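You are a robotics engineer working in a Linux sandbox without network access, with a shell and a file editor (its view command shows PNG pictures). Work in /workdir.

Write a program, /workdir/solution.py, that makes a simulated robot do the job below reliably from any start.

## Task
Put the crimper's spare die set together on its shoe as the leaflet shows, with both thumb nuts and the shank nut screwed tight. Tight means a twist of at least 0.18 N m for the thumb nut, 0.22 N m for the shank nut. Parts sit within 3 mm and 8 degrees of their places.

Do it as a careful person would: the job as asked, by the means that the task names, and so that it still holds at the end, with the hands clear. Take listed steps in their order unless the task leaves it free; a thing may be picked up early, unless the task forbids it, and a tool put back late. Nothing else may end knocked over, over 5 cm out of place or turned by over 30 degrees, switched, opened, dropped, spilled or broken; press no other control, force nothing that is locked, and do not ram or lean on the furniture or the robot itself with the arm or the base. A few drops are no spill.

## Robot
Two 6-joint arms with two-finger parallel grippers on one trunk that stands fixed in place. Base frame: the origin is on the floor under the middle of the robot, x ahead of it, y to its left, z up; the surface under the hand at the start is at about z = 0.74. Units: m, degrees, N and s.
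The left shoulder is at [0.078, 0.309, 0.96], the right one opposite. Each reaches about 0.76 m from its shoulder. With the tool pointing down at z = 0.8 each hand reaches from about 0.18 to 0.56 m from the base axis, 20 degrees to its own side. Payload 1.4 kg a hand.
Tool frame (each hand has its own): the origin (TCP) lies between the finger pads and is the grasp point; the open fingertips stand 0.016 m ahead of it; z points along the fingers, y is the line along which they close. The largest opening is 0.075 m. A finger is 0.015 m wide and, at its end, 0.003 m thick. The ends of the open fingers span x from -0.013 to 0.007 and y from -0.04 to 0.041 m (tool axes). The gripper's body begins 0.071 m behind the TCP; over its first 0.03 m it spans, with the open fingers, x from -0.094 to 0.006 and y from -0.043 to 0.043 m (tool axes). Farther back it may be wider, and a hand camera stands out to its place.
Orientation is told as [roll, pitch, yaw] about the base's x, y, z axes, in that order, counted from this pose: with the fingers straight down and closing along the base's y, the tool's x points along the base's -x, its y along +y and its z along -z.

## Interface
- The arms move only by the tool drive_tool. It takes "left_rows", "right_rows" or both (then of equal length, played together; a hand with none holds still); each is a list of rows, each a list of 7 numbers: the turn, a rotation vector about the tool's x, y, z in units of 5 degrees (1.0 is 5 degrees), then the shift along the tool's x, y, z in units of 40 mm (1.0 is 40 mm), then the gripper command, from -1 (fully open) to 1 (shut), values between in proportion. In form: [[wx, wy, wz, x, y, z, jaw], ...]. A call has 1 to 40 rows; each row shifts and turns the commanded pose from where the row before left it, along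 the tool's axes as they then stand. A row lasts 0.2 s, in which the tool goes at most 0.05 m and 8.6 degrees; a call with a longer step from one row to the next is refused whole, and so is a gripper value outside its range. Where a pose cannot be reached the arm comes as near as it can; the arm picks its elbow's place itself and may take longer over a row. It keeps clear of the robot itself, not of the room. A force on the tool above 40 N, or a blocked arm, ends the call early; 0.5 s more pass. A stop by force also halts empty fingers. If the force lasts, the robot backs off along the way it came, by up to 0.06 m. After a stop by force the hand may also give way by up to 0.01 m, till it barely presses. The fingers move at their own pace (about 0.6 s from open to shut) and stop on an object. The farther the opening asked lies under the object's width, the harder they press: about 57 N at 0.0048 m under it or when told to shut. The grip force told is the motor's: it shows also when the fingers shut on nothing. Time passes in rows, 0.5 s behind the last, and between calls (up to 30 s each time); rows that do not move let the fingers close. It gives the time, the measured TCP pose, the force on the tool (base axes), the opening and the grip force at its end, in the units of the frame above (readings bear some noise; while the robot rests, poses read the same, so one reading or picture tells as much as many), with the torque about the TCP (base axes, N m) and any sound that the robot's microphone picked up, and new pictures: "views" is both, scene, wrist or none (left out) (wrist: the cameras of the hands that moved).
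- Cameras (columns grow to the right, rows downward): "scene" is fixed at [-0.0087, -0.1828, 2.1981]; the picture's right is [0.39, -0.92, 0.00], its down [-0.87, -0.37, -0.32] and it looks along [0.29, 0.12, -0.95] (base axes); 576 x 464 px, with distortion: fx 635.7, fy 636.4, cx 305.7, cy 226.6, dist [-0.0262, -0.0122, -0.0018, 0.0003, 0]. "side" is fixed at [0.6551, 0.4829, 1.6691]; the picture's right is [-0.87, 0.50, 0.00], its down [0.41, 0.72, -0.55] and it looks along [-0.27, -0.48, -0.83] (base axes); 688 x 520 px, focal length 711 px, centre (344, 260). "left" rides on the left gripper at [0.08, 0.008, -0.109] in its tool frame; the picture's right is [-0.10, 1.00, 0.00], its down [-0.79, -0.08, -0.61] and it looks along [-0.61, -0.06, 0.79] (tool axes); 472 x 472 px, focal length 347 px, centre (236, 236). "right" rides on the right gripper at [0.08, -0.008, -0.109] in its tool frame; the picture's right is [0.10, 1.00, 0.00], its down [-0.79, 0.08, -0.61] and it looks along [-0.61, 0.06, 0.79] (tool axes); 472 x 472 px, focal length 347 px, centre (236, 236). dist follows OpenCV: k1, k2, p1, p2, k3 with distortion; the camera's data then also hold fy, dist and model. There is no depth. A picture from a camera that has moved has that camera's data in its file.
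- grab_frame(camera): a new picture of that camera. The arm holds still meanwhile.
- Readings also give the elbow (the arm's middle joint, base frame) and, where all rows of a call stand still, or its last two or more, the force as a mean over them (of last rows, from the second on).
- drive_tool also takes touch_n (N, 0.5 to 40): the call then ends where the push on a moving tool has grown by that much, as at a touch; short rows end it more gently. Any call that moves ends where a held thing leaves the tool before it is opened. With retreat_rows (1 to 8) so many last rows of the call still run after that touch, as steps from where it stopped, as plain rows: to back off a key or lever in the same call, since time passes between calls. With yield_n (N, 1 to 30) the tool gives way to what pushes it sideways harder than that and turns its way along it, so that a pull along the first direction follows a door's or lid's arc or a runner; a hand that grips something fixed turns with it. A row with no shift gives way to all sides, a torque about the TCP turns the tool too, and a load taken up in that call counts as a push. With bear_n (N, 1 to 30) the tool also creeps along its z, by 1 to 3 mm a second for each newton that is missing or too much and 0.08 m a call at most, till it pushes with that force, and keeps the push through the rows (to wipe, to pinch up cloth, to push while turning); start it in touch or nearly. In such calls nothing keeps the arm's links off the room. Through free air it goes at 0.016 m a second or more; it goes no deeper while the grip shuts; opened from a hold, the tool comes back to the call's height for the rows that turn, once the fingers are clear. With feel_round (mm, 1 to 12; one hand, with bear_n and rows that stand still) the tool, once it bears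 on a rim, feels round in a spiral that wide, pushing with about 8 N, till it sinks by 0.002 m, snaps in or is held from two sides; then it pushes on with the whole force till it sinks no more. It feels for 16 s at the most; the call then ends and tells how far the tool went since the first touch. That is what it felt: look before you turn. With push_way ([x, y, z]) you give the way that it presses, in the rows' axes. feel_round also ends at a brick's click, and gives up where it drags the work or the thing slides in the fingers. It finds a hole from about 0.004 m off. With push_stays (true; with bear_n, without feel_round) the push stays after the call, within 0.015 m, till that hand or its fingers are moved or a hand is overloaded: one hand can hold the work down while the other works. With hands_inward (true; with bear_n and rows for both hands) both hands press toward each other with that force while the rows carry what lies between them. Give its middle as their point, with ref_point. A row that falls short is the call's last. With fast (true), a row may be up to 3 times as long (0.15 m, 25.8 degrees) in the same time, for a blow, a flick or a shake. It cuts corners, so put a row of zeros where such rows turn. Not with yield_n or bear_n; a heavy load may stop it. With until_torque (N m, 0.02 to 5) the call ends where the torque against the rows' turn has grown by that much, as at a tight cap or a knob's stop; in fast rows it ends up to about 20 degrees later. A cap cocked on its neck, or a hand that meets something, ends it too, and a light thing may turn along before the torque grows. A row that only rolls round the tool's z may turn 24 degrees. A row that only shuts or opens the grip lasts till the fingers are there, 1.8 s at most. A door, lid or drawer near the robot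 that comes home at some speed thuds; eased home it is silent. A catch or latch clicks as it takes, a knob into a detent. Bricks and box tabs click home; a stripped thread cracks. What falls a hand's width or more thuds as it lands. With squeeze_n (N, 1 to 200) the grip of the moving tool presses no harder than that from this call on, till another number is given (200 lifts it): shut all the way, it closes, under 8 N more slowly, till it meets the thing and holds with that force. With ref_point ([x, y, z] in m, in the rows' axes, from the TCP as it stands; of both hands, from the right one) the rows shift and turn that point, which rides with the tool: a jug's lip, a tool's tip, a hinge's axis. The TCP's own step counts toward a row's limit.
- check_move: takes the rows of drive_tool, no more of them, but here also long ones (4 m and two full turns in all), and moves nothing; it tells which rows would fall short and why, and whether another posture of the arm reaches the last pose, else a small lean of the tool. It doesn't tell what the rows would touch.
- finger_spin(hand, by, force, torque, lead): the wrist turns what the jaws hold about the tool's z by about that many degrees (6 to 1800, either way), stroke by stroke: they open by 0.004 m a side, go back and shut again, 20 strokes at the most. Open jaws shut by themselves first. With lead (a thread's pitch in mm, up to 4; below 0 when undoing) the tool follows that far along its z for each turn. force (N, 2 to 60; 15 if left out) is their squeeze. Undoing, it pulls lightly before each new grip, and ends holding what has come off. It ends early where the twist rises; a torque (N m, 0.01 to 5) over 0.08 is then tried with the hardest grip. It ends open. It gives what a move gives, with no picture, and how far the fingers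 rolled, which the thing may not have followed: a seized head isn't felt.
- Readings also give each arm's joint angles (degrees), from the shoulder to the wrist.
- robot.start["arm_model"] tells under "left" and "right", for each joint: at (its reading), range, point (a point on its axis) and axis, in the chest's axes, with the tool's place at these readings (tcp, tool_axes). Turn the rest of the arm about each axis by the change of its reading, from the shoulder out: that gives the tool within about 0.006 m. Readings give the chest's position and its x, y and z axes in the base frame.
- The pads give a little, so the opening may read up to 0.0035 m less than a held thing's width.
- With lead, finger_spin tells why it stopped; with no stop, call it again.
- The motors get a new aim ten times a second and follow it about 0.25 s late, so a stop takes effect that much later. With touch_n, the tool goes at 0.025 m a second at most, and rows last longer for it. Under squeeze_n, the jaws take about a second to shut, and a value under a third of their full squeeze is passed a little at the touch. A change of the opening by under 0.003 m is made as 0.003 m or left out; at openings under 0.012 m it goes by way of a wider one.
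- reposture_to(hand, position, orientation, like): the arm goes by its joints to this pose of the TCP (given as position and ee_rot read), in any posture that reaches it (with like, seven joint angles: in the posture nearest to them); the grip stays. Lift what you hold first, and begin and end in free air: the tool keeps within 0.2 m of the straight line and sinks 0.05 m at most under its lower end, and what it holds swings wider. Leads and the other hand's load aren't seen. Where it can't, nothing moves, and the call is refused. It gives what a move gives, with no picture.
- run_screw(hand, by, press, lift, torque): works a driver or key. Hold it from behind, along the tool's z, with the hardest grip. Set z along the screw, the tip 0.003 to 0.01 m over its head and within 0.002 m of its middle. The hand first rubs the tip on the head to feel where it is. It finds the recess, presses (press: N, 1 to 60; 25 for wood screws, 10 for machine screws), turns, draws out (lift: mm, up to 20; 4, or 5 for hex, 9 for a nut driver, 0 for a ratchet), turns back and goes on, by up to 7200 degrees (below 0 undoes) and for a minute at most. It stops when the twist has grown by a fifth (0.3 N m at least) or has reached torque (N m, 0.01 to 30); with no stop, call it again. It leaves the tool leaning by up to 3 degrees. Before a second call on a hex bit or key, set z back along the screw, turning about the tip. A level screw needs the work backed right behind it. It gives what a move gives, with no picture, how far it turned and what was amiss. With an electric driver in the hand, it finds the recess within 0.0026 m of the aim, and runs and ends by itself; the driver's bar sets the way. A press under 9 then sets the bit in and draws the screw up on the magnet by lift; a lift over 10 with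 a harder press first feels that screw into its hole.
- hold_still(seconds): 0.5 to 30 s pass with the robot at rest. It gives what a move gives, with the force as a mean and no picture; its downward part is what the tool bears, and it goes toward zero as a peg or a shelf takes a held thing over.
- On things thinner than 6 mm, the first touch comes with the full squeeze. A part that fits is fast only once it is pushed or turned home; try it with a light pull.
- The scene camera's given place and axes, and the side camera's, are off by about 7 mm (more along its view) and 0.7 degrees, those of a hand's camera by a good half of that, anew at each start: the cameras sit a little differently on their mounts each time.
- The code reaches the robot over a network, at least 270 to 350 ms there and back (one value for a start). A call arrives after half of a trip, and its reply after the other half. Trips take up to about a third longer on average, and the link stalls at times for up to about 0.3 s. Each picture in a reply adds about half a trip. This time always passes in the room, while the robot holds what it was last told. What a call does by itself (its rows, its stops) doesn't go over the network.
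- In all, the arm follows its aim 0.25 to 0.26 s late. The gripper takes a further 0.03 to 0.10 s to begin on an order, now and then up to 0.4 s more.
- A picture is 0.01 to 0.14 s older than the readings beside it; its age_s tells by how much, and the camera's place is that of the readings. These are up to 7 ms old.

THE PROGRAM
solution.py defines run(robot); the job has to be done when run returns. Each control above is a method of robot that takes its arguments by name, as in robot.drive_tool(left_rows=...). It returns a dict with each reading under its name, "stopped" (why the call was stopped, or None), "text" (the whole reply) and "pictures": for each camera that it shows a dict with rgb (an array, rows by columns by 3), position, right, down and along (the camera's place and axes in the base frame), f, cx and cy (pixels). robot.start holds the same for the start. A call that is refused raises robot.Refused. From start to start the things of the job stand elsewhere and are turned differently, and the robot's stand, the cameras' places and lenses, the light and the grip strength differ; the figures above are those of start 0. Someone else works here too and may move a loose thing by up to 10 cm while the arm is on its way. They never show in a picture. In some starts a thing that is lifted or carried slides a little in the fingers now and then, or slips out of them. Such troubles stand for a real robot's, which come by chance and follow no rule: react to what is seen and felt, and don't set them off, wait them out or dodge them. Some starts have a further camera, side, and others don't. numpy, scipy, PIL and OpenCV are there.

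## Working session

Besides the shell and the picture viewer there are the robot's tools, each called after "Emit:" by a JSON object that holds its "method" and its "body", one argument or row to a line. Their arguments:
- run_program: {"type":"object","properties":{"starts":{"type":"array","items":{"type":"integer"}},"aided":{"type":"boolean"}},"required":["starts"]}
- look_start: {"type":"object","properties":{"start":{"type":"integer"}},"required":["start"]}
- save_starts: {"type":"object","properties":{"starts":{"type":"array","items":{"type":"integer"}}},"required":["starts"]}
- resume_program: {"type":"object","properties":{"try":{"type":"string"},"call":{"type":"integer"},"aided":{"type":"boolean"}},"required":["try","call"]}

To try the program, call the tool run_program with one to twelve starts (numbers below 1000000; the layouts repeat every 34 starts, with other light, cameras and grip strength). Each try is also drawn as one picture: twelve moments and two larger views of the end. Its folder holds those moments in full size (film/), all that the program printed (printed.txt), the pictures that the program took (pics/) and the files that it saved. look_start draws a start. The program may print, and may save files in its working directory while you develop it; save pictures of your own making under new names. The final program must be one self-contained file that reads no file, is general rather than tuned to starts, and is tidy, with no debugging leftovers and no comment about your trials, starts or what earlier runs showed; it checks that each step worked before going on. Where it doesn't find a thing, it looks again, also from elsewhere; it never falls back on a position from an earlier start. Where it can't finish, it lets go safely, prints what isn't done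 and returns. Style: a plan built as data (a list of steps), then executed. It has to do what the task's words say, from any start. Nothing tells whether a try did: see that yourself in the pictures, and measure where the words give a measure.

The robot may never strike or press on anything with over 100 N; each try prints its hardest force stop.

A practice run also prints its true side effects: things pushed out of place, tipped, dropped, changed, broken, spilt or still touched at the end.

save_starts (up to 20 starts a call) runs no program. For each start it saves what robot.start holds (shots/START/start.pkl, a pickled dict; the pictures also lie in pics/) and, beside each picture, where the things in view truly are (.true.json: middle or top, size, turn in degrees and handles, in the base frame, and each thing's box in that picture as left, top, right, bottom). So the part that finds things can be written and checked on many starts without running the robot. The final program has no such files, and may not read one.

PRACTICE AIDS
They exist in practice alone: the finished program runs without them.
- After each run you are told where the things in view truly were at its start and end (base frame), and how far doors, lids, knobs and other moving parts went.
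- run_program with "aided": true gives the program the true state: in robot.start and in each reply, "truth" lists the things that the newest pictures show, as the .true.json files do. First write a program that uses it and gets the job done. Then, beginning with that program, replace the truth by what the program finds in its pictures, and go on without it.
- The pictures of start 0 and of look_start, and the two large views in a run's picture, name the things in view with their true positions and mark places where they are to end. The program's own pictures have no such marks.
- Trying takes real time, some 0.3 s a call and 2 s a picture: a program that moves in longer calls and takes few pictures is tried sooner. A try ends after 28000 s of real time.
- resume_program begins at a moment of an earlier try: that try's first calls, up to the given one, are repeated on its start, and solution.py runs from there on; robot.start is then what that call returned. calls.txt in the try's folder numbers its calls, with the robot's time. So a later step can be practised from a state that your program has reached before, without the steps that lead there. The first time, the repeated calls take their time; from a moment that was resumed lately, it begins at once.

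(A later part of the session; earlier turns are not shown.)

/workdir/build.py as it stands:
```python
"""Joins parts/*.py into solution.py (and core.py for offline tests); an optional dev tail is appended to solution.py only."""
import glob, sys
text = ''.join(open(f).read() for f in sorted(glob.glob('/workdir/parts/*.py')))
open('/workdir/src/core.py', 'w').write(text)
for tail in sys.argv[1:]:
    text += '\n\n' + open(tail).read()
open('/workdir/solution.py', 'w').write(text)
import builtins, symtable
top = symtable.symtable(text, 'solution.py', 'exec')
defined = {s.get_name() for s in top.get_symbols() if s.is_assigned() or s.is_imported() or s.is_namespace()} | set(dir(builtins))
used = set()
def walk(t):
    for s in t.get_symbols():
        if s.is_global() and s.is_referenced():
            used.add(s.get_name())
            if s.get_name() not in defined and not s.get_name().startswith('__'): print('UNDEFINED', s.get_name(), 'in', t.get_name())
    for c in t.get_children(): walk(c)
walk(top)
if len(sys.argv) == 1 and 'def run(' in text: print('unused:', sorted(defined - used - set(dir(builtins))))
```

```bash
cd /workdir && cat parts/65_finder.py parts/78_scout.py dev/hooks.py dev/survey.py src/runs.py
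```

```text
# ------------------------------------------------------------------ finding things

@dataclass
class Find:
    score: float
    kind: Kind
    T: np.ndarray
    covariance: np.ndarray
    match: Match
    more: dict = None


class Finder:
    """Tries the things that are not yet known on what is unexplained in one picture."""

    BENCH = np.array([(0.15, -0.8), (1.0, 0.8)])

    def __init__(self, world, picture, camera):
        self.world, self.picture, self.camera = world, picture, camera
        self.mat = np.zeros(picture.free.shape, np.uint8)
        points = cv2.findNonZero(cv2.erode(picture.colours["mat"].astype(np.uint8), np.ones((7, 7))))
        if points is not None:
            cv2.fillConvexPoly(self.mat, cv2.convexHull(points), 1)

    def unexplained(self):
        """The pixels that are neither the mat nor a known thing; a large thing explains only its own colour."""
        picture = self.picture
        odd = picture.free & ~picture.colours["mat"]
        for thing in self.world.things:
            if thing.known:
                shown = odd & picture.silhouette(thing.shape, invert(self.camera.pose) @ thing.pose, 3)
                if thing.kind in (SHOE, HOLDER, BOARD, REST, PLATE) and shown.any():
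                    shown &= np.linalg.norm(picture.tint - np.median(picture.tint[shown], axis=0), axis=2) < 0.17
                odd &= ~shown
        return odd

    def point(self, pixel, z):
        """Where the sight line through a pixel comes down to height z."""
        eye, way = self.camera.pose[:3, 3], self.camera.pose[:3, :3] @ self.picture.ray(pixel)
        return eye + way * (z - eye[2]) / min(way[2], -0.05)

    def scale(self, pixel):
        """What a pixel spans on the table."""
        return length(self.point(pixel, TABLE + 0.01) - self.camera.pose[:3, 3]) / self.picture.focal[0]

    def patches(self, odd):
        """The middles of the unexplained patches on the bench, as (pixel, radius in m), the largest first."""
        depth = cv2.distanceTransform(cv2.morphologyEx(odd * self.mat, cv2.MORPH_CLOSE, np.ones((3, 3))), cv2.DIST_L2, 5)
        patches = []
        while depth.max() >= 1.9:
            radius, pixel = cv2.minMaxLoc(depth)[1::2]
            point, scale = self.point(pixel, TABLE + 0.01), self.scale(pixel)
            if (self.BENCH[0] < point[:2]).all() and (point[:2] < self.BENCH[1]).all() and radius * scale > 3 * MM:
                patches.append((np.array(pixel), radius * scale))
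            cv2.circle(depth, pixel, int(1.6 * radius + 0.008 / scale), 0, -1)
        return patches

    def guesses(self, kind, pixel, terrain):
        """Poses in which a thing of this kind could rest so that it shows at pixel."""
        for rest in kind.rests:
            middle = apply(rest, kind.middle)[2]
            near = np.linspace(self.point(pixel, TABLE + middle), self.point(pixel, TABLE + middle + 0.03), 6)
            levels = set(terrain.height(near, 8).round(3)) | {TABLE} if kind.pinches else {TABLE}
            if kind is PILLAR and rest[2, 2] > 0.9:
                levels = {TABLE, TABLE + 8 * MM}
            if kind in (SHOE, LEAFLET):
                yaws = range(-120, -60, 3)
            elif kind.round:
                yaws = range(0, 1 if abs(rest[2, 2]) > 0.95 else 360, 15)
            else:
                yaws = range(0, 180, 10 if kind.radius < 0.04 else 4)
            for level, yaw in itertools.product(levels, yaws):
                yield shifted(*self.point(pixel, level + middle)[:2], level) @ turned(Z, yaw) @ rest

    def doubt(self, kind, T, terrain):
        """How far from T a thing may really be: on uneven ground it may lean."""
        if not kind.pinches:
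            return spread((10, 10, 0.05), (0.02, 0.02, 3))
        corners = apply(T, kind.shape.corners)
        ground = terrain.height(np.vstack([corners, corners.mean(axis=0)]), 3)
        if kind is not PILLAR and max(abs(ground - corners[:, 2].min())) > 2 * MM:
            return spread((8, 8, 7), (12, 12, 6))
        lean = 0.4 if abs(T[2, 2]) > 0.99 else 4
        return spread((8, 8, 1), (lean, lean, 6))

    def possible(self, kind, T, terrain):
        """Whether a thing at T would neither hover nor stick in something else."""
        points = apply(T, kind.shape.points)
        if kind is PILLAR and abs(T[2, 2]) > 0.99:
            return abs(points[:, 2].min() - TABLE - 4 * MM) < 8 * MM
        if (points[:, 2] - terrain.height(points, 3)).min() > 4 * MM or points[:, 2].min() < TABLE - 4 * MM:
            return False
        return not any(thing.shape.contains(apply(invert(thing.pose), points), 3.5 * MM).any()
                       for thing in self.world.things if thing.known)

    def judged(self, kind, T, covariance, odd, terrain):
        """A thing fitted near T, with a score for its edges and for the patch it covers; None if it will not do."""
        picture, eye = self.picture, self.camera.pose
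        back = invert(eye)
        others = self.world.in_front_of(kind.shape, back @ T, self.camera)
        match = picture.locate(kind.shape, back @ T, recast(covariance, back[:3, :3]), others)
        whole = 0.4 if kind.radius > 0.06 else 0.85
        if match.count < 40 or picture.framed(kind.shape, match.T) < whole or not self.possible(kind, eye @ match.T, terrain):
            return None
        pixel = length(apply(match.T, kind.middle)) / picture.focal[0] / MM
        inside = picture.silhouette(kind.shape, match.T) & picture.free
        near = picture.silhouette(kind.shape, match.T, 2)
        around = picture.silhouette(kind.shape, match.T, int(7 / pixel) + 2) & ~near
        own = np.any([picture.colours[name] for name in kind.colours], axis=0)
        covered, bare = (inside & odd & own).sum(), (inside & picture.colours["mat"]).sum()
        edges = (match.support - 0.42) * match.count * min(kind.shape.spacing, 4)
        score = edges + (covered - (0.2 if kind.shiny else 1) * bare) * pixel ** 2 / 15
        return Find(score, kind, T, covariance, match, dict(edges=edges, covered=covered / inside.sum(), bare=bare / inside.sum(), spill=(around & odd).sum() / around.sum(), pixel=pixel))

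    def tried(self, kind, pixel, odd, terrain):
        """The best fits of one kind of thing near a pixel."""
        picture, eye = self.picture, self.camera.pose
        guesses = [invert(eye) @ T for T in self.guesses(kind, pixel, terrain)]
        reach = int(0.8 * kind.radius * picture.focal[0] / max(guesses[0][2, 3], 0.1)) + 3
        slid = sorted((picture.slide(kind.shape, T, reach) + (T,) for T in guesses), key=lambda entry: -entry[0])
        for _, moved, guess in slid[:4]:
            place = apply(eye @ guess, kind.middle)
            T = shifted(*(self.point(picture.project(apply(moved, kind.middle)), place[2]) - place)) @ eye @ guess
            yield self.judged(kind, T, recast(self.doubt(kind, T, terrain), lever=-T[:3, :3] @ kind.middle), odd, terrain)

    def best(self, kinds, pixel, radius, odd, terrain):
        """The thing that best explains a patch."""
        disc = odd & (np.linalg.norm(np.indices(odd.shape).T - pixel[::-1], axis=2).T < radius / self.scale(pixel) + 3)
        share = {name: mask[disc].mean() if disc.any() else 0 for name, mask in self.picture.colours.items()}
        finds = [find for kind in kinds
                 if sum(share[name] for name in kind.colours) > 0.3 and 0.06 < radius / kind.radius < 1.1
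                 and (kind.radius > 0.06 or self.scale(pixel) < 1.15 * MM)
                 for find in self.tried(kind, pixel, odd, terrain) if find]
        return max(finds, key=lambda find: find.score, default=None)

    def discover(self, kinds, support):
        """Note the missing things of these kinds that fit with at least this support."""
        if not self.world.missing(kinds):
            return
        odd, terrain = self.unexplained(), self.world.terrain(known_only=True)
        for pixel, radius in self.patches(odd):
            missing = self.world.missing(kinds)
            find = missing and odd[pixel[1], pixel[0]] and self.best(kinds, pixel, radius, odd, terrain)
            thing = find and next((thing for thing in missing if thing.kind is find.kind), None)
            if find: dev_find(self, find, thing, support)
            if thing and find.match.support > support:
                self.world.put(thing, find.T, find.covariance)
                self.world.filter.update(thing, self.camera, find.match)
                thing.match = find.match
                odd, terrain = self.unexplained(), self.world.terrain(known_only=True)

    def leads(self):
        """The places of the small patches that are left unexplained."""
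        return [self.point(pixel, TABLE + 0.015) for pixel, radius in self.patches(self.unexplained()) if radius < 0.08]


class Scout:
    """Moves the arms about and looks for things."""

    NEAR = (0.2, 0.25, 0.31, 0.38, 0.45)

    def __init__(self, robot):
        self.world = World(robot)
        self.busy, self.margin = list(self.world.arms), 32

    @property
    def floor(self):
        """An empty hand travels above the parts, in case one of them is not where it was."""
        return TABLE + (0.12 if self.world.missing(PARTS) else 0.055)

    def follow(self, arm, q):
        if not arm.held:
            arm.make_sure()
        arm.trim = np.zeros(6)
        arm.move(route(arm, self.world.terrain(), q, self.margin, 0.0 if arm.held else self.floor))

    def park(self, besides=None):
        for arm in [arm for arm in self.busy if arm is not besides]:
            self.follow(arm, np.array([80 if arm.side == "left" else -80, 0, 100, 76, 0, 0]) * DEG)
            self.busy.remove(arm)

    def travel(self, arm, q):
        """Go to q through free air, with the other arm out of the way."""
        self.park(besides=arm)
        self.busy = [arm]
        self.follow(arm, q)

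    def view(self, target, arms=None, distances=NEAR, avoid=()):
        """Look at a point from close by; gives the finder for that picture and the tool's pose."""
        arm, q = viewpoint(self.world.terrain(), target, arms or self.world.arms, distances, self.margin, self.floor, avoid)
        self.travel(arm, q)
        if arm.opening < Arm.OPEN:
            arm.drive(arm.fingers(Arm.OPEN) + arm.pause(3))
        return Finder(self.world, self.world.look(arm), arm.camera), arm.pose

    def lookouts(self):
        """Finders for pictures of the whole bench: from the scene camera, then from each raised hand."""
        self.park()
        yield Finder(self.world, self.world.overview(), self.world.scene)
        for arm, tilt in itertools.product(self.world.arms, (35, 55)):
            inward = -1 if arm.side == "left" else 1
            self.travel(arm, arm.reach(pose(tool_axes(20 * inward, tilt), (0.36, -0.15 * inward, 1.08))))
            yield Finder(self.world, arm.picture(), arm.camera)

    def survey(self):
        """Find the shoe and what else is fixed, and let each arm learn its errors on the shoe."""
        world = self.world
        for finder in self.lookouts():
            finder.discover([SHOE], 0.65)
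            if world.shoe.known:
                finder.discover([LEAFLET], 0.55)
                finder.discover([HOLDER, BOARD, REST, CARTON], 0.66)
                finder.discover([PLATE], 0.65)
            if not world.missing([SHOE, LEAFLET]):
                break
        if not world.shoe.known:
            raise Trouble("the shoe is not to be seen")
        for arm in world.arms:
            earlier = []
            for distances in (self.NEAR[2:], self.NEAR[1:]):
                earlier.append(self.view(world.shoe.middle, [arm], distances, earlier)[1])
            if not (arm.calibrated and world.shoe.match):
                raise Trouble(f"the {arm.side} hand's camera does not make out the shoe")
        self.margin = 20

    def places_to_search(self, thorough):
        """Where the missing parts were, what the scene camera cannot explain, and at last the whole bench."""
        world = self.world
        yield from [thing.middle for thing in world.missing(PARTS) if thing.seen]
        self.park()
        yield from Finder(world, world.overview(), world.scene).leads()
        if thorough:
            for x, y in itertools.product(np.arange(-0.6, 0.61, 0.1), np.arange(-0.18, 0.3, 0.09)):
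                yield apply(world.shoe.pose, np.array([x, y, 0.015]))

    def search(self):
        """Look about until every part is known, from new sides and less strictly in each round."""
        world, earlier = self.world, []
        for rounds, support in enumerate((0.68, 0.62, 0.55)):
            looked, places = [], self.places_to_search(rounds > 0)
            while world.missing(PARTS) and (place := next(places, None)) is not None:
                known = [thing.middle for thing in world.things if thing.known and thing.kind in PARTS[1:]]
                if any(length((place - other)[:2]) < 0.012 for other in known) or any(length(place - other) < 0.03 for other in looked):
                    continue
                looked.append(place)
                try:
                    finder, tool = self.view(place, avoid=[T for where, T in earlier if length(where - place) < 0.05])
                except Trouble:
                    continue
                earlier.append((place, tool))
                finder.discover([HOLDER, BOARD, REST], 0.7)
                finder.discover(set(PARTS), support)

    def inspect(self, part):
        """Make sure of a part from close by."""
        earlier = []
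        for _ in range(3):
            earlier.append(self.view(part.middle, avoid=earlier)[1])
            if part.match or not part.known:
                break
        if not part.match:
            part.known = False
            raise Trouble(f"the {part.kind.name} is not where it was")
# ---- development hooks (never part of the final program)
import sys, pickle, time, traceback
sys.path.insert(0, '/workdir/src')
import show
np.set_printoptions(linewidth=220, suppress=True, precision=2)
LOG = open('dev.txt', 'w', buffering=1)
_print = print
def print(*a, **k):
    _print('\n[%d]' % Spy.me.n, *a, file=LOG)
    if not str(a[0]).startswith('done'): _print('[%d]' % Spy.me.n, *a, **k)
class Spy:
    def __init__(s, robot):
        Spy.me = s; s._r = robot; s.start = robot.start; s.Refused = robot.Refused; s.n = 0; s.t = 0; s.log = open('log.pkl', 'wb'); pickle.dump(('start', {}, {k: v for k, v in robot.start.items() if k != 'pictures'}), s.log)
    def __getattr__(s, name):
        f = getattr(s._r, name)
        def call(**kw):
            r = f(**kw); s.n += 1; s.t = r.get('t', s.t)
            pickle.dump((name, kw, {k: v for k, v in r.items() if k != 'pictures'}), s.log); s.log.flush()
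            odd = {k: v for k, v in r.items() if k not in ('t', 'text', 'pictures', 'truth', 'taken', 'stopped') and not k.endswith(('_position', '_ee_rot', '_contact_force', '_wrist_torque', '_width', '_grip_force', 'joint angles', '_elbow', 'mean force', 'z of')) and not k.startswith(('chest', 'stopped'))}
            if r.get('stopped') or odd: _print('\n   !! call', s.n, name, (r.get('stopped') or '')[:90], odd, file=LOG)
            return r
        return call
SNAPS = []
def snapshot(world, picture, camera, side):
    back = invert(camera.pose); n = world.robot.n
    items = [(t.shape, back @ t.pose, (0, 255, 0) if t.match else (255, 0, 255) if t.known else (255, 0, 0), world.in_front_of(t.shape, back @ t.pose, camera, t)) for t in world.things if t.seen]
    im = show.draw(picture, items, 2, flip=side != 'scene', text='%d %s' % (n, side))
    cv2.imwrite('ov_%04d.jpg' % n, im[..., ::-1], [1, 80])
    snap = dict(n=n, side=side, camera=camera.pose, mount=camera.T, width=next((a.width for a in world.arms if a.side == side), 0), things=[(t.kind.name, t.known, t.pose, t.match.support if t.match else None) for t in world.things], seated=[t.seated for t in world.things], held=[t.parent not in (None, world.shoe) for t in world.things])
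    with open('snaps.pkl', 'ab') as f: pickle.dump(snap, f)
_look = World.look
def look_and_draw(self, arm):
    before = [t.known for t in self.things]
    picture = _look(self, arm); snapshot(self, picture, arm.camera, arm.side)
    for t, k in zip(self.things, before):
        if k and not t.known: dev('\n[%d] FORGOT' % self.robot.n, t.kind.name)
    return picture
World.look = look_and_draw
_discover = Finder.discover
def discover_and_draw(self, kinds, support):
    before = [t.known for t in self.world.things]; _discover(self, kinds, support)
    if before != [t.known for t in self.world.things] or self.camera is self.world.scene:
        snapshot(self.world, self.picture, self.camera, next((a.side for a in self.world.arms if a.camera is self.camera), 'scene'))
Finder.discover = discover_and_draw
U6 = np.repeat([MM, DEG], 3)
def dev(tag, *a):
    _print(tag, *[('%.1f' % x if isinstance(x, float) else np.round(x, 1) if isinstance(x, np.ndarray) else x) for x in a], end='; ', file=LOG)
def dev_find(finder, find, thing, support):
    T = finder.camera.pose @ find.match.T
    if find.match.support > support - 0.1: _print('\n[%d] %s %s %.2f n%d at %s tilt %.0f' % (Spy.me.n, 'FOUND' if thing and find.match.support > support else 'weak ' if thing else 'extra', find.kind.name, find.match.support, find.match.count, np.round(apply(T, find.kind.middle), 3).tolist(), np.degrees(np.arccos(np.clip(T[2, 2], -1, 1)))), end=' ', file=LOG)
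def dev_plan(w, part, hold, direct):
    arm = hold.arm
    if arm.held: dev('\n[%d] place' % Spy.me.n, 'direct' if direct else 'via', 'cost', float(hold.cost), 'drop', hold.drop, 'width', arm.width / MM, 'slid', gap(part.T, w.nominal) / U6)
    else:
        tool = part.pose @ hold.turn @ hold.grip.T; w.nominal = invert(hold.grip.T)
        dev('\n[%d] t=%d PICK' % (Spy.me.n, Spy.me.t), part.kind.name, arm.side, 'direct' if direct else 'via', 'tilt %.0f' % (np.arctan2(-tool[2, 0], -tool[2, 2]) / DEG), 'cost', float(hold.cost), 'opening', hold.opening / MM)
_run = run
def run(robot):
    t = time.process_time(); _run(Spy(robot)); _print('cpu %.0f' % (time.process_time() - t))
def run(robot):
    robot = Spy(robot); f = Fitter(robot); w = f.world
    f.survey()
    f.park(); leads = Finder(w, w.overview(), w.scene).leads(); snapshot(w, Picture(robot.start['pictures']['scene']), w.scene, 'scene'); done = []
    for place in leads:
        if any(length(place - o) < 0.04 for o in done): continue
        done.append(place)
        try: f.view(place)
        except Trouble as e: print(place, e)
    _print(len(done), 'views', [t.kind.name for t in w.things[:7] if not t.known])
import glob, json, pickle, sys, cv2, numpy as np
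sys.path.insert(0,'/workdir/src')
from core import *
def folder(run): return glob.glob('/workdir/runs/%s*'%run)[0] if '_' not in run else '/workdir/runs/%s_start%s'%tuple(run.split('_'))
def stream(path):
    f=open(path,'rb'); out=[]
    while True:
        try: out.append(pickle.load(f))
        except EOFError: return out
def log(run): return stream(folder(run)+'/log.pkl')
def load(run):
    d=folder(run); snaps=stream(d+'/snaps.pkl')
    if isinstance(snaps[0],list): snaps=snaps[0]
    files=sorted([f for f in glob.glob(d+'/pics/*.png') if not f.split('/')[-1].startswith('000_')],key=lambda f:int(f.split('/')[-1].split('_')[0]))
    calls=[n for n,c in enumerate(log(run)) if c[0]=='grab_frame']; byn=dict(zip(calls,files)); out={}
    for s in snaps:
        if s['n'] in byn: s['file']=byn[s['n']]; out[s['n']]=s
    return out
def picture(s):
    j=json.load(open(s['file'][:-4]+'.json')); j['rgb']=cv2.imread(s['file'])[...,::-1].copy()
    p=Picture(j)
    if s['side'] in('left','right'): p.free=~p.silhouette(fingers_shape(s['width']),invert(s['mount']),2)
    return p
```

```bash
cd /workdir && cat parts/70_planner.py parts/75_routes.py parts/80_worker.py
```

```text
# ------------------------------------------------------------------ planning

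@dataclass(eq=False)
class Seat:
    """A place for a part: at T in the frame of a thing.

    The part is clear of everything entry mm above it and counts as in below sunk mm.  It may be let go
    at the heights in drops, and has to be centred to within play mm.
    """
    on: Thing
    T: np.ndarray
    entry: float = 0.0
    sunk: float = np.inf
    drops: tuple = (0,)
    play: float = 2.0

    @property
    def pose(self):
        return self.on.pose @ self.T


@dataclass
class Hold:
    """One way for an arm to have a part in its fingers at one place; turn is one of the part's symmetries."""
    cost: float
    arm: Arm
    grip: Grip
    turn: np.ndarray
    opening: float
    drop: float


class Planner:
    """Finds the cheapest series of picks and placings that takes a part to its seat.

    After failed tries the costs are blurred, so that other ways get their turn.
    """

    CRAMPED = {2: 2.5, 3: 1.2, 5: 0.4, 8: 0.1}
    REGRIP = 3.0
    SPOTS = ((0.34, 0.0), (0.36, -0.22), (0.36, 0.22))

    def __init__(self, world, part, failures=0):
        self.world, self.part, self.kind = world, part, part.kind
        self.terrain = world.terrain(without=part)
        self.blur, self.random = min(failures, 3), np.random.default_rng(failures)

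    @staticmethod
    def strain(arm, q):
        """What it costs to work near the end of a joint's range or with a straight elbow."""
        reading = arm.joints.reading_for(q)
        slack = np.minimum(reading - JOINT_LOW, JOINT_HIGH - reading) / DEG
        return (np.maximum(0, 1 - slack / (12, 12, 45, 10, 12, 15)) ** 2).sum() * 8

    def holds(self, T, terrain, gaps, rise, drops=(0,), care=1.0, grips=None, arms=None):
        """For each arm and grip, the best way to hold the part at T and to rise from there."""
        tries = {}
        for part, grip in itertools.product(self.kind.equivalents(T), grips or self.kind.grips):
            tool = part @ grip.T
            tilt = np.arctan2(-tool[2, 0], -tool[2, 2]) / DEG
            if -45 < tilt < 72 and abs(tool[2, 1]) < 0.6:
                for arm in arms or self.world.arms:
                    q = arm.solve(tool, 3)
                    if q is not None:
                        cost = care * ((tilt - 5) / 40) ** 2 + self.strain(arm, q) + 0.1 * q[5] ** 2 + grip.cost / 2
                        tries.setdefault((arm, grip), []).append((cost + self.blur * self.random.random(), part))
        holds = {}
        for (arm, grip), entries in tries.items():
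            best = None
            for (cost, part), drop in itertools.product(sorted(entries, key=lambda entry: entry[0]), drops):
                cost += 0.1 * drop
                if best and cost >= best.cost or arm.solve(raised(part @ grip.T, rise), 3) is None:
                    continue
                q = arm.solve(raised(part @ grip.T, drop))
                for spare in gaps if q is not None else ():
                    opening = (grip.pinch.width + 2 * spare) * MM
                    room = terrain.room(arm.side, q, hand_at(opening))
                    total = cost + self.CRAMPED.get(room, 0) + 0.1 * (gaps[0] - spare)
                    if room and (not best or total < best.cost):
                        best = Hold(total, arm, grip, invert(T) @ part, opening, drop)
            if best:
                holds[arm, grip] = best
        return holds

    def free_seats(self):
        """Poses in which the part could be laid down on free table."""
        shoe = self.world.shoe.pose
        x, y = np.mgrid[-0.4:0.4:0.01, -0.17:0.05:0.01]
        points = apply(shoe, np.c_[x.ravel(), y.ravel(), np.zeros(x.size)])
        crowding = sum(self.terrain.height(points + offset * reach, 32) > TABLE + MM
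                       for offset in BALL[BALL[:, 2] == 0] for reach in (0.005, 0.04, 0.07))
        skin = self.kind.shape.points
        for spot in self.SPOTS:
            place = points[np.argmin(np.linalg.norm(points[:, :2] - spot, axis=1) + 0.02 * crowding)]
            for rest in self.kind.rests[:2 if self.kind.round else 1]:
                alike = self.kind.round and abs(rest[2, 2]) > 0.95
                for yaw in range(0, 1 if alike else 360 if self.kind.round else 180, 30):
                    T = shifted(*place) @ turned(Z, yaw) @ rest
                    if self.terrain.height(apply(T, skin), 12).max() < TABLE + MM:
                        yield Seat(self.world.shoe, invert(shoe) @ T)

    def placings(self, seat, **choice):
        return self.holds(seat.pose, self.terrain, (8, 5, 3), seat.entry + 30, seat.drops, 2 if seat.entry else 1, **choice)

    def placing(self, arm, seat):
        """The seat and the hold for the part as it now sits in the fingers; free table if seat cannot be reached."""
        grips = [Grip(invert(self.part.T), arm.pinch, 0.0)]
        for seats in ([seat] if seat else [], self.free_seats()):
            options = [(each, hold) for each in seats for hold in self.placings(each, grips=grips, arms=[arm]).values()]
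            if options:
                return min(options, key=lambda option: option[1].cost)
        raise Trouble(f"no place to put the {self.kind.name} down")

    def first_transfer(self, goal):
        """The first pick of the best series to goal (to any free place without one), and where it leads."""
        picks = self.holds(self.part.pose, self.world.terrain(), (9, 5.5, 3.5), 45)
        last = self.placings(goal) if goal else {}
        queue, order = [], itertools.count()

        def extend(cost, picks, seat, places, first):
            keys = [key for key in picks if key in places]
            if keys:
                key = min(keys, key=lambda key: picks[key].cost + places[key].cost)
                heapq.heappush(queue, (cost + picks[key].cost + places[key].cost, next(order), seat,
                                       first or (picks[key], seat)))

        extend(0.0, picks, goal, last, None)
        if queue and queue[0][0] < min(hold.cost for hold in picks.values()) + self.REGRIP + 1:
            return queue[0][3]
        stops = {seat: self.placings(seat) for seat in self.free_seats()} if picks else {}
        for seat, places in stops.items():
            extend(self.REGRIP, picks, seat, places, None)
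        while queue:
            cost, _, seat, first = heapq.heappop(queue)
            if seat is goal or not goal:
                return first
            if seat in stops:
                picks = stops.pop(seat)
                extend(cost, picks, goal, last, first)
                for other, places in stops.items():
                    extend(cost + self.REGRIP, picks, other, places, first)
        raise Blocked(f"no way to take the {self.kind.name} to its place")


# ------------------------------------------------------------------ getting about

def load_points(arm):
    """The hand as it is now, with what it holds."""
    points = hand_at(max(arm.opening, arm.width))
    return np.vstack([points, apply(arm.held.T, arm.held.shape.points)]) if arm.held else points


def route(arm, terrain, goal, margin, floor):
    """Joint angles that lead the arm to goal: straight up out of the things, across, and straight down."""
    points = load_points(arm)

    def room(q):
        return terrain.room(arm.side, q, points, floor)

    def climb(q):
        steps, start = [q], forward(arm.side, q)
        while room(steps[-1]) < margin and len(steps) < 10:
            higher = arm.solve(raised(start, 15 * len(steps)))
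            if higher is None:
                break
            steps.append(higher)
        return steps

    def least_room(a, b):
        return min(room(q) for q in np.linspace(a, b, int(max(abs(b - a)) / (2 * DEG)) + 2))

    up, down = climb(arm.wanted), climb(goal)[::-1]
    a, b = up[-1], down[0]
    needed = min(margin * 0.6, room(a), room(b))
    detours = np.random.default_rng(0).normal(size=(150, 6)) * (12, 15, 15, 15, 0, 0) * DEG
    vias = [a + share * (b - a) + detour - np.array([0, 8, 0, 0, 0, 0]) * DEG
            for share, detour in zip(itertools.cycle((0.2, 0.5, 0.8)), detours)]
    vias = [via for via in vias if arm.solve(forward(arm.side, via)) is not None]
    if least_room(a, b) >= needed:
        return up[1:] + down
    for via in sorted(vias, key=lambda via: length((via - a)[:4]) + length((via - b)[:4])):
        if room(via) >= needed and least_room(a, via) >= needed and least_room(via, b) >= needed:
            return up[1:] + [via] + down
    raise Trouble(f"no free way for the {arm.side} arm")


def viewpoint(terrain, target, arms, distances, margin, floor, avoid):
    """An arm and its joint angles from which its camera sees target well, unlike from the poses in avoid."""
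    sight = np.array([-np.sin(19 * DEG), 0, np.cos(19 * DEG)])
    options = []
    for arm in arms:
        outward = np.arctan2(*(target - ARM_BASE[arm.side])[1::-1]) / DEG
        for turn, tilt, distance in itertools.product(range(-90, 91, 30), range(-15, 46, 10), distances):
            R = tool_axes(outward + turn, tilt)
            T = pose(R, target - R @ (arm.camera.T[:3, 3] + distance * sight))
            q = arm.solve(T, 3)
            if q is not None:
                alike = sum(max(0.0, 1 - length(gap(T, U)[3:]) / (50 * DEG)) for U in avoid)
                cost = (tilt / 35) ** 2 + (turn / 90) ** 2 + 12 * distance + 0.3 * length(q - arm.wanted) + 4 * alike
                options.append((cost, arm, q, apply(T, arm.camera.T[:3, 3])))
    points = hand_at(Arm.OPEN)
    for _, arm, q, eye in sorted(options, key=lambda option: option[0]):
        line = np.linspace(target, eye, 60)
        line = line[np.linalg.norm(line - target, axis=1) > 0.035]
        if terrain.room(arm.side, q, points, floor) >= margin and terrain.clearance(line) >= 3:
            return arm, q
    raise Trouble("no place to look from")


# ------------------------------------------------------------------ handling

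class Worker(Scout):
    """Picks parts up and puts them down."""

    SWING = np.array([0.04, 0, 0, 0, 0.04, 0.06]) * DEG

    @staticmethod
    def rise(arm, mm, pace=0.4):
        """Go straight up as far as the arm reaches."""
        T = forward(arm.side, arm.wanted)
        path = (arm.solve(raised(T, height), 0) for height in np.linspace(0, mm, int(mm / 12) + 2)[1:])
        arm.move(list(itertools.takewhile(lambda q: q is not None, path)), pace)

    def glide(self, arm, target, height, within, sight):
        """Come down to height mm above target(), on a slant so that no joint has to turn back, and centre there."""
        def stage(above):
            return arm.reach(raised(target(), height + above)) - self.SWING * above

        arm.move([stage(20), stage(13)], 0.5, 0.6)
        sight()
        arm.move([stage(6)], 0.4, 0.5)
        arm.move([stage(0)], 0.4)
        sight()
        for _ in range(4):
            miss = (apply(target(), arm.tip) - apply(arm.pose, arm.tip))[:2]
            if length(miss) < within * MM:
                break
            arm.inch(miss)

    @staticmethod
    def descend(arm, target, height):
        """Bring the open fingers from height mm above target() down to it."""
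        arm.move([arm.reach(raised(target(), each)) for each in np.linspace(height, 2, 3)[1:]], 0.4)
        for _ in range(4):
            left = gap(arm.pose, target())[2] / MM
            if abs(left) < 1.2:
                break
            arm.move([arm.reach(raised(forward(arm.side, arm.wanted), -np.clip(left, -3, 3)))], 0.4)

    def pick(self, part, hold):
        arm, world, planned = hold.arm, self.world, part.pose
        in_part = hold.turn @ hold.grip.T

        def target():
            return part.pose @ in_part

        def sight():
            world.look(arm)
            step = gap(part.pose, planned)
            if not part.match or length(step[:3]) > 15 * MM or length(step[3:]) > 12 * DEG:
                raise Trouble(f"the {part.kind.name} is not where it was")

        fingertips = apply(target(), hand_at(hold.opening))[:, 2].min()
        clear = (apply(part.pose, part.shape.corners)[:, 2].max() - fingertips) / MM + 3
        spare = (hold.opening / MM - hold.grip.pinch.width) / 2
        self.travel(arm, arm.reach(raised(target(), clear + 30)))
        arm.opening = hold.opening
        sight()
        self.glide(arm, target, clear, min(spare / 3, 1.5), sight)
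        self.descend(arm, target, clear)
        part.T = part.T @ hold.turn
        self.grasp(arm, part, hold.grip.pinch)
        self.rise(arm, 40)
        self.check_hold(arm)

    def grasp(self, arm, part, pinch):
        """Shut the fingers on a part, which squares it up between them."""
        arm.pinch, spare = pinch, arm.opening
        arm.drive(arm.relax() + arm.pause() + arm.fingers(0.0) + arm.pause(2), squeeze_n=200)
        if not arm.gripping or arm.width / MM > pinch.width + 2:
            arm.drive(arm.fingers(spare) + arm.pause(2))
            raise Trouble(f"the {part.kind.name} is not between the fingers")
        T = invert(arm.pose) @ part.pose
        centre = np.array(pinch.centre) * MM
        across = np.cross(Y, np.cross(T[:3, 2], Y)) if pinch.round else Y
        now = T[:3, 2] if pinch.round else T[:3, :3] @ pinch.axis
        R = rotation(np.cross(now, across / length(across))) @ T[:3, :3]
        T = pose(R, apply(T, centre) * (1, 0, 1) - R @ centre)
        self.world.filter.attach(part, arm.joints, T, recast(spread((0.8, 0.3, 0.8), (1, 2, 1)), lever=-R @ centre))
        arm.held = part

    def check_hold(self, arm):
        """Look how the part sits in the fingers."""
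        for _ in range(2):
            if arm.gripping:
                self.world.look(arm)
                if arm.held.match:
                    return
        raise Trouble(f"the {arm.held.kind.name} has slipped")

    def release(self, arm, opening):
        part, rows = arm.held, arm.relax()
        self.world.put(part, part.pose, spread(1.5, 2))
        arm.held = None
        arm.drive(rows + arm.fingers(opening) + arm.pause(2))

    @staticmethod
    def stir(arm, T, radius, push):
        """Rows that circle once about T, pressing lightly."""
        angles = np.linspace(0, 2.5 * np.pi, 11)
        circle = [shifted(*(radius * MM * np.array([np.cos(a), np.sin(a)]))) @ T for a in angles] if radius else []
        return arm.rows([arm.reach(U) for U in [T, *circle, T]], 0.3, push) + arm.pause()

    def work_in(self, arm, target, lowest, radii):
        """Press the held part down to lowest mm above target(), stirring it where it sticks; gives its height."""
        def height():
            return gap(arm.pose, target())[2] / MM

        for radius in radii:
            before = np.inf
            while lowest + 1 < height() < before - 1.5:
                before = height()
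                arm.drive(self.stir(arm, raised(target(), max(before - 7, lowest - 3)), radius, 1.0))
                dev('in', radius, height())
        return height()

    def place(self, seat, hold):
        """Bring the held part over its seat and down into it, and let go."""
        arm, part = hold.arm, hold.arm.held

        def target():
            return seat.pose @ hold.turn @ invert(part.T)

        self.travel(arm, arm.reach(raised(target(), seat.entry + 27)))
        self.check_hold(arm)
        for _ in range(5):
            self.glide(arm, target, seat.entry + 3.5, seat.play, lambda: self.check_hold(arm))
            dev('over', gap(arm.pose, target()) / U6)
            height = self.work_in(arm, target, hold.drop, (0, 2, 3.5) if seat.entry else (0, 0))
            if height < max(seat.sunk, hold.drop + 1):
                break
            arm.drive(arm.relax())
            self.rise(arm, seat.entry + 16 - height)
        else:
            raise Trouble(f"the {part.kind.name} does not go in")
        self.release(arm, hold.opening)
        if seat.entry:
            self.world.put(part, seat.pose @ hold.turn, spread((0.7, 0.7, 4), (1.5, 1.5, 3)))
        self.rise(arm, 40)
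        self.world.look(arm)

    def transfer(self, part, goal, failures):
        """Take a part to goal, or to the next stop on its way there."""
        self.inspect(part)
        planner = Planner(self.world, part, failures)
        hold, seat = planner.first_transfer(goal)
        dev_plan(self, part, hold, seat is goal)
        self.pick(part, hold)
        seat, hold = planner.placing(hold.arm, seat)
        dev_plan(self, part, hold, seat is goal)
        self.place(seat, hold)

    def set_down(self, arm):
        """Lower what the arm holds onto free table by touch, however it sits in the fingers."""
        part = arm.held
        seat, hold = Planner(self.world, part).placing(arm, None)
        T = seat.pose @ hold.turn @ invert(part.T)
        self.travel(arm, arm.reach(raised(T, 30)))
        self.work_in(arm, lambda: T, -10, (0, 0))
        self.release(arm, hold.opening)
        part.known = False

    def recover(self):
        """Get the hands empty and up, after whatever went wrong."""
        for arm in list(self.busy):
            arm.drive(arm.relax() + arm.pause())
            if arm.held and arm.width > 2 * MM:
                self.set_down(arm)
            elif arm.held:
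                below = arm.held.pose
                self.world.put(arm.held, raised(below, (TABLE - below[2, 3]) / MM), spread(30, 30))
                arm.held.known, arm.held = False, None
            elif arm.opening < arm.width - 2 * MM:
                arm.drive(arm.fingers(arm.width + 12 * MM) + arm.pause(2))
            self.rise(arm, 40)
```

```bash
cd /workdir && cat parts/85_screwing.py parts/90_plan.py; python build.py dev/hooks.py dev/survey.py
```

```text
# ------------------------------------------------------------------ screwing

class Screwer:
    """Turns a nut that stands on its thread, stroke by stroke, about the upright through it."""

    OVERLAP, SPARE, LIFT = {"thumb nut": (14, 6.5), "shank nut": (23, 11)}, 6, 10

    def __init__(self, worker, nut, seat):
        self.worker, self.world, self.nut, self.seat = worker, worker.world, nut, seat
        self.pinch = nut.kind.pinches[0]
        self.opening = (self.pinch.width + 2 * self.SPARE) * MM
        self.arm, self.tilt, self.first, self.last = self._best_sweep()

    def tool(self, heading, tilt):
        top, overlap = self.OVERLAP[self.nut.kind.name]
        R = tool_axes(heading, tilt)
        return pose(R, self.nut.pose[:3, 3] + (Z * (top - overlap) - R @ (tilt / 15, 0, FINGERTIP)) * MM)

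    def _best_sweep(self):
        """The arm, tilt and headings that give long strokes without much tilt."""
        terrain, hand, sweeps = self.world.terrain(without=self.nut), hand_at(self.opening), []
        for arm, tilt in itertools.product(self.world.arms, range(0, 51, 10)):
            def works(heading):
                qs = [arm.solve(raised(self.tool(heading, tilt), height), 5) for height in (6, -4, 30)]
                return (all(q is not None and Planner.strain(arm, q) < 2 for q in qs)
                        and terrain.room(arm.side, qs[0], hand) >= 3)

            for possible, run in itertools.groupby(range(150, -151, -10), works):
                headings = list(run)
                if possible:
                    extra = max(0, headings[0] - headings[-1] - 160) / 2
                    first, last = headings[0] - extra, headings[-1] + extra
                    sweeps.append((first - last - 1.2 * tilt, arm, tilt, first, last))
        best = max(sweeps, key=lambda sweep: sweep[0], default=None)
        if best is None or best[3] - best[4] < 20:
            raise Trouble(f"no room to turn the {self.nut.kind.name}")
        return best[1:]

    def path(self, start, end, height=0.0):
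        return [self.arm.reach(raised(self.tool(heading, self.tilt), height))
                for heading in np.linspace(start, end, int(abs(end - start) / 6.5) + 2)[1:]]

    def target(self):
        return self.tool(self.first, self.tilt)

    def sight(self):
        self.world.filter.loosen(self.nut, spread((0.05, 0.05, 0.5), 0.1))
        self.world.look(self.arm)

    @property
    def heading(self):
        across = self.arm.pose[:3, 1]
        return np.arctan2(-across[0], across[1]) / DEG

    @property
    def twist(self):
        """How hard the nut holds back, by the torque on the wrist's last joint."""
        along = self.arm.pose[:3, 2]
        return self.arm.reply[self.arm.side + "_wrist_torque"] @ along / along[2]

    def come_down(self, look):
        """Bring the open fingers down round the nut, at the first heading."""
        arm = self.arm
        arm.move([arm.reach(raised(self.target(), height)) for height in (12, 7)], 0.5, 0.6)
        if look:
            self.sight()
        self.worker.descend(arm, self.target, 7)
        dev('take', gap(arm.pose, self.target())[:3] / MM)

    def grip(self):
        return self.arm.relax() + self.arm.pause() + self.arm.fingers(0.0) + self.arm.pause(2)

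    def stroke(self):
        """Grip and turn; tells whether the nut held back."""
        arm = self.arm
        stopped = arm.attempt(self.grip() + arm.rows(self.path(self.first, self.last), 1.0, 1.0) + arm.pause(),
                              squeeze_n=30, until_torque=0.25)
        dev('end', self.heading, arm.width / MM, gap(arm.pose, self.tool(self.heading, self.tilt))[:3] / MM, self.twist * 100)
        return stopped

    def wring(self, torque):
        """Grip hard and turn by small steps; tells whether the nut held back with that torque."""
        arm = self.arm
        arm.drive(self.grip(), squeeze_n=200)
        start, strong = forward(arm.side, arm.wanted), 0
        about = shifted(*self.nut.pose[:3, 3])
        for angle in np.arange(3, min(self.first - self.last, 75), 3):
            arm.drive(arm.rows([arm.reach(about @ turned(Z, -angle) @ invert(about) @ start)], 1.0, 1.0) + arm.pause(2))
            dev('w', self.heading, self.twist * 100)
            strong = strong + 1 if self.twist > torque else 0
            if strong == 2:
                return arm.gripping
        return False

    def go_back(self):
        arm, heading = self.arm, self.heading
        rows = arm.relax() + arm.pause() + arm.fingers(self.opening) + arm.pause()
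        arm.drive(rows + arm.rows(self.path(heading, heading, 14)) + arm.rows(self.path(heading, self.first, 17)))

    def tighten(self, torque):
        arm, sweep = self.arm, self.first - self.last
        self.worker.travel(arm, arm.reach(raised(self.target(), 27)))
        arm.opening, arm.pinch = self.opening, self.pinch
        held_back = False
        for count in range(int(14 * 360 / sweep)):
            self.come_down(held_back or count % 2 == 0)
            dev('\nz', gap(self.nut.pose, self.seat.pose)[2] / MM)
            tight = held_back and self.wring(torque)
            held_back = not held_back and self.stroke()
            self.go_back()
            if tight:
                self.worker.rise(arm, 15)
                return self.sight()
        raise Trouble(f"the {self.nut.kind.name} does not come tight")


# ------------------------------------------------------------------ the job

@dataclass
class Step:
    """Seat a part at a point (mm) of the shoe or the plate, and screw it tight if a torque (N m) is given."""
    task: str
    part: Kind
    on: Kind
    at: tuple
    entry: float
    sunk: float
    drops: tuple = (0,)
    play: float = 1.0
    torque: float = 0.0


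SIDES = (("left", -1), ("right", 1))
PLAN = [
    Step("die block in its pocket", BLOCK, SHOE, (0, DIE_LINE, 18), entry=6, sunk=2.5, play=0.7),
    *(Step(f"clamp on the {side} stud", CLAMP, SHOE, (sign * STUD_OFFSET, DIE_LINE, 24), entry=19, sunk=12, drops=(0, 8))
      for side, sign in SIDES),
    *(Step(f"thumb nut tight on the {side} stud", THUMB_NUT, SHOE, (sign * STUD_OFFSET, DIE_LINE, 34),
           entry=9, sunk=6.5, drops=(4.5,), torque=0.42) for side, sign in SIDES),
    Step("stop pin in the front hole", PIN, SHOE, (0, PIN_LINE, 11), entry=13, sunk=4, play=0.7),
    *(Step(f"pillar in the {side} hole", PILLAR, SHOE, (sign * PILLAR_OFFSET, DIE_LINE, 4), entry=20, sunk=4)
      for side, sign in SIDES),
    *(Step(f"spring over the {side} pillar", SPRING, SHOE, (sign * PILLAR_OFFSET, DIE_LINE, 24),
           entry=73, sunk=20, drops=(0, 10)) for side, sign in SIDES),
    Step("punch plate on the pillars", PLATE, SHOE, (0, DIE_LINE, 69), entry=28, sunk=6),
    Step("punch through the boss", PUNCH, PLATE, (0, 0, -17), entry=37, sunk=5),
    Step("shank nut tight on the boss", SHANK_NUT, PLATE, (0, 0, 12), entry=18, sunk=9, drops=(6,), torque=0.48),
]


class Fitter(Worker):
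    """Carries out the steps of the plan."""

    TRIES = 12

    def sits(self, part, seat, above):
        """Whether a picture shows the part in its seat, at most above mm too high."""
        aside, height, angle = part.kind.miss(part.pose, seat.pose)
        if aside < 6 and abs(height) < 15 and not part.match:
            self.inspect(part)
            aside, height, angle = part.kind.miss(part.pose, seat.pose)
        dev('sits', aside, height, angle)
        return aside < 2.5 and -2.5 < height < above and angle < 7.5

    def clear_around(self, part, failures):
        """Move one of the loose parts next to this one out of the way."""
        others = [thing for thing in self.world.things
                  if thing.kind in PARTS and thing.known and not thing.seated and thing is not part]
        others.sort(key=lambda thing: np.linalg.norm(apply(thing.pose, thing.shape.points) - part.middle, axis=1).min())
        if others:
            self.transfer(others[failures % min(2, len(others))], None, failures)

    def advance(self, step, seat, failures):
        """Bring a step one move nearer to its end; tells whether it is done."""
        self.search()
        parts = [part for part in self.world.all(step.part) if part.known and not part.seated]
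        if not parts:
            raise Lost(f"the {step.part.name} is not to be found")
        part = min(parts, key=lambda part: length(part.middle - seat.pose[:3, 3]))
        if not self.sits(part, seat, step.sunk + 2 if step.torque else 2.5):
            try:
                self.transfer(part, seat, failures)
            except Blocked:
                self.clear_around(part, failures)
            return False
        if step.torque:
            Screwer(self, part, seat).tighten(step.torque)
            if not self.sits(part, seat, 2.5):
                raise Trouble(f"the {step.part.name} is tight but not down")
        part.seated = True
        return True

    def perform(self, step):
        seat = Seat(self.world.all(step.on)[0], shifted(*np.array(step.at) * MM), step.entry, step.sunk, step.drops, step.play)
        failures, trouble = 0, Trouble("it does not stay in its place")
        for _ in range(self.TRIES):
            try:
                if failures:
                    self.recover()
                if self.advance(step, seat, failures):
                    return
            except Lost:
                raise
            except (Trouble, self.world.robot.Refused) as error:
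                failures, trouble = failures + 1, error
                print(f"{step.task}: {error}")
        raise trouble


def run(robot):
    fitter, left = Fitter(robot), list(PLAN)
    try:
        fitter.survey()
        while left:
            fitter.perform(left[0])
            print("done:", left.pop(0).task)
    except (Trouble, robot.Refused) as error:
        print(f"Stopped, because {error}.  Not done: {'; '.join(step.task for step in left)}.")
        fitter.recover()
    fitter.park()
```

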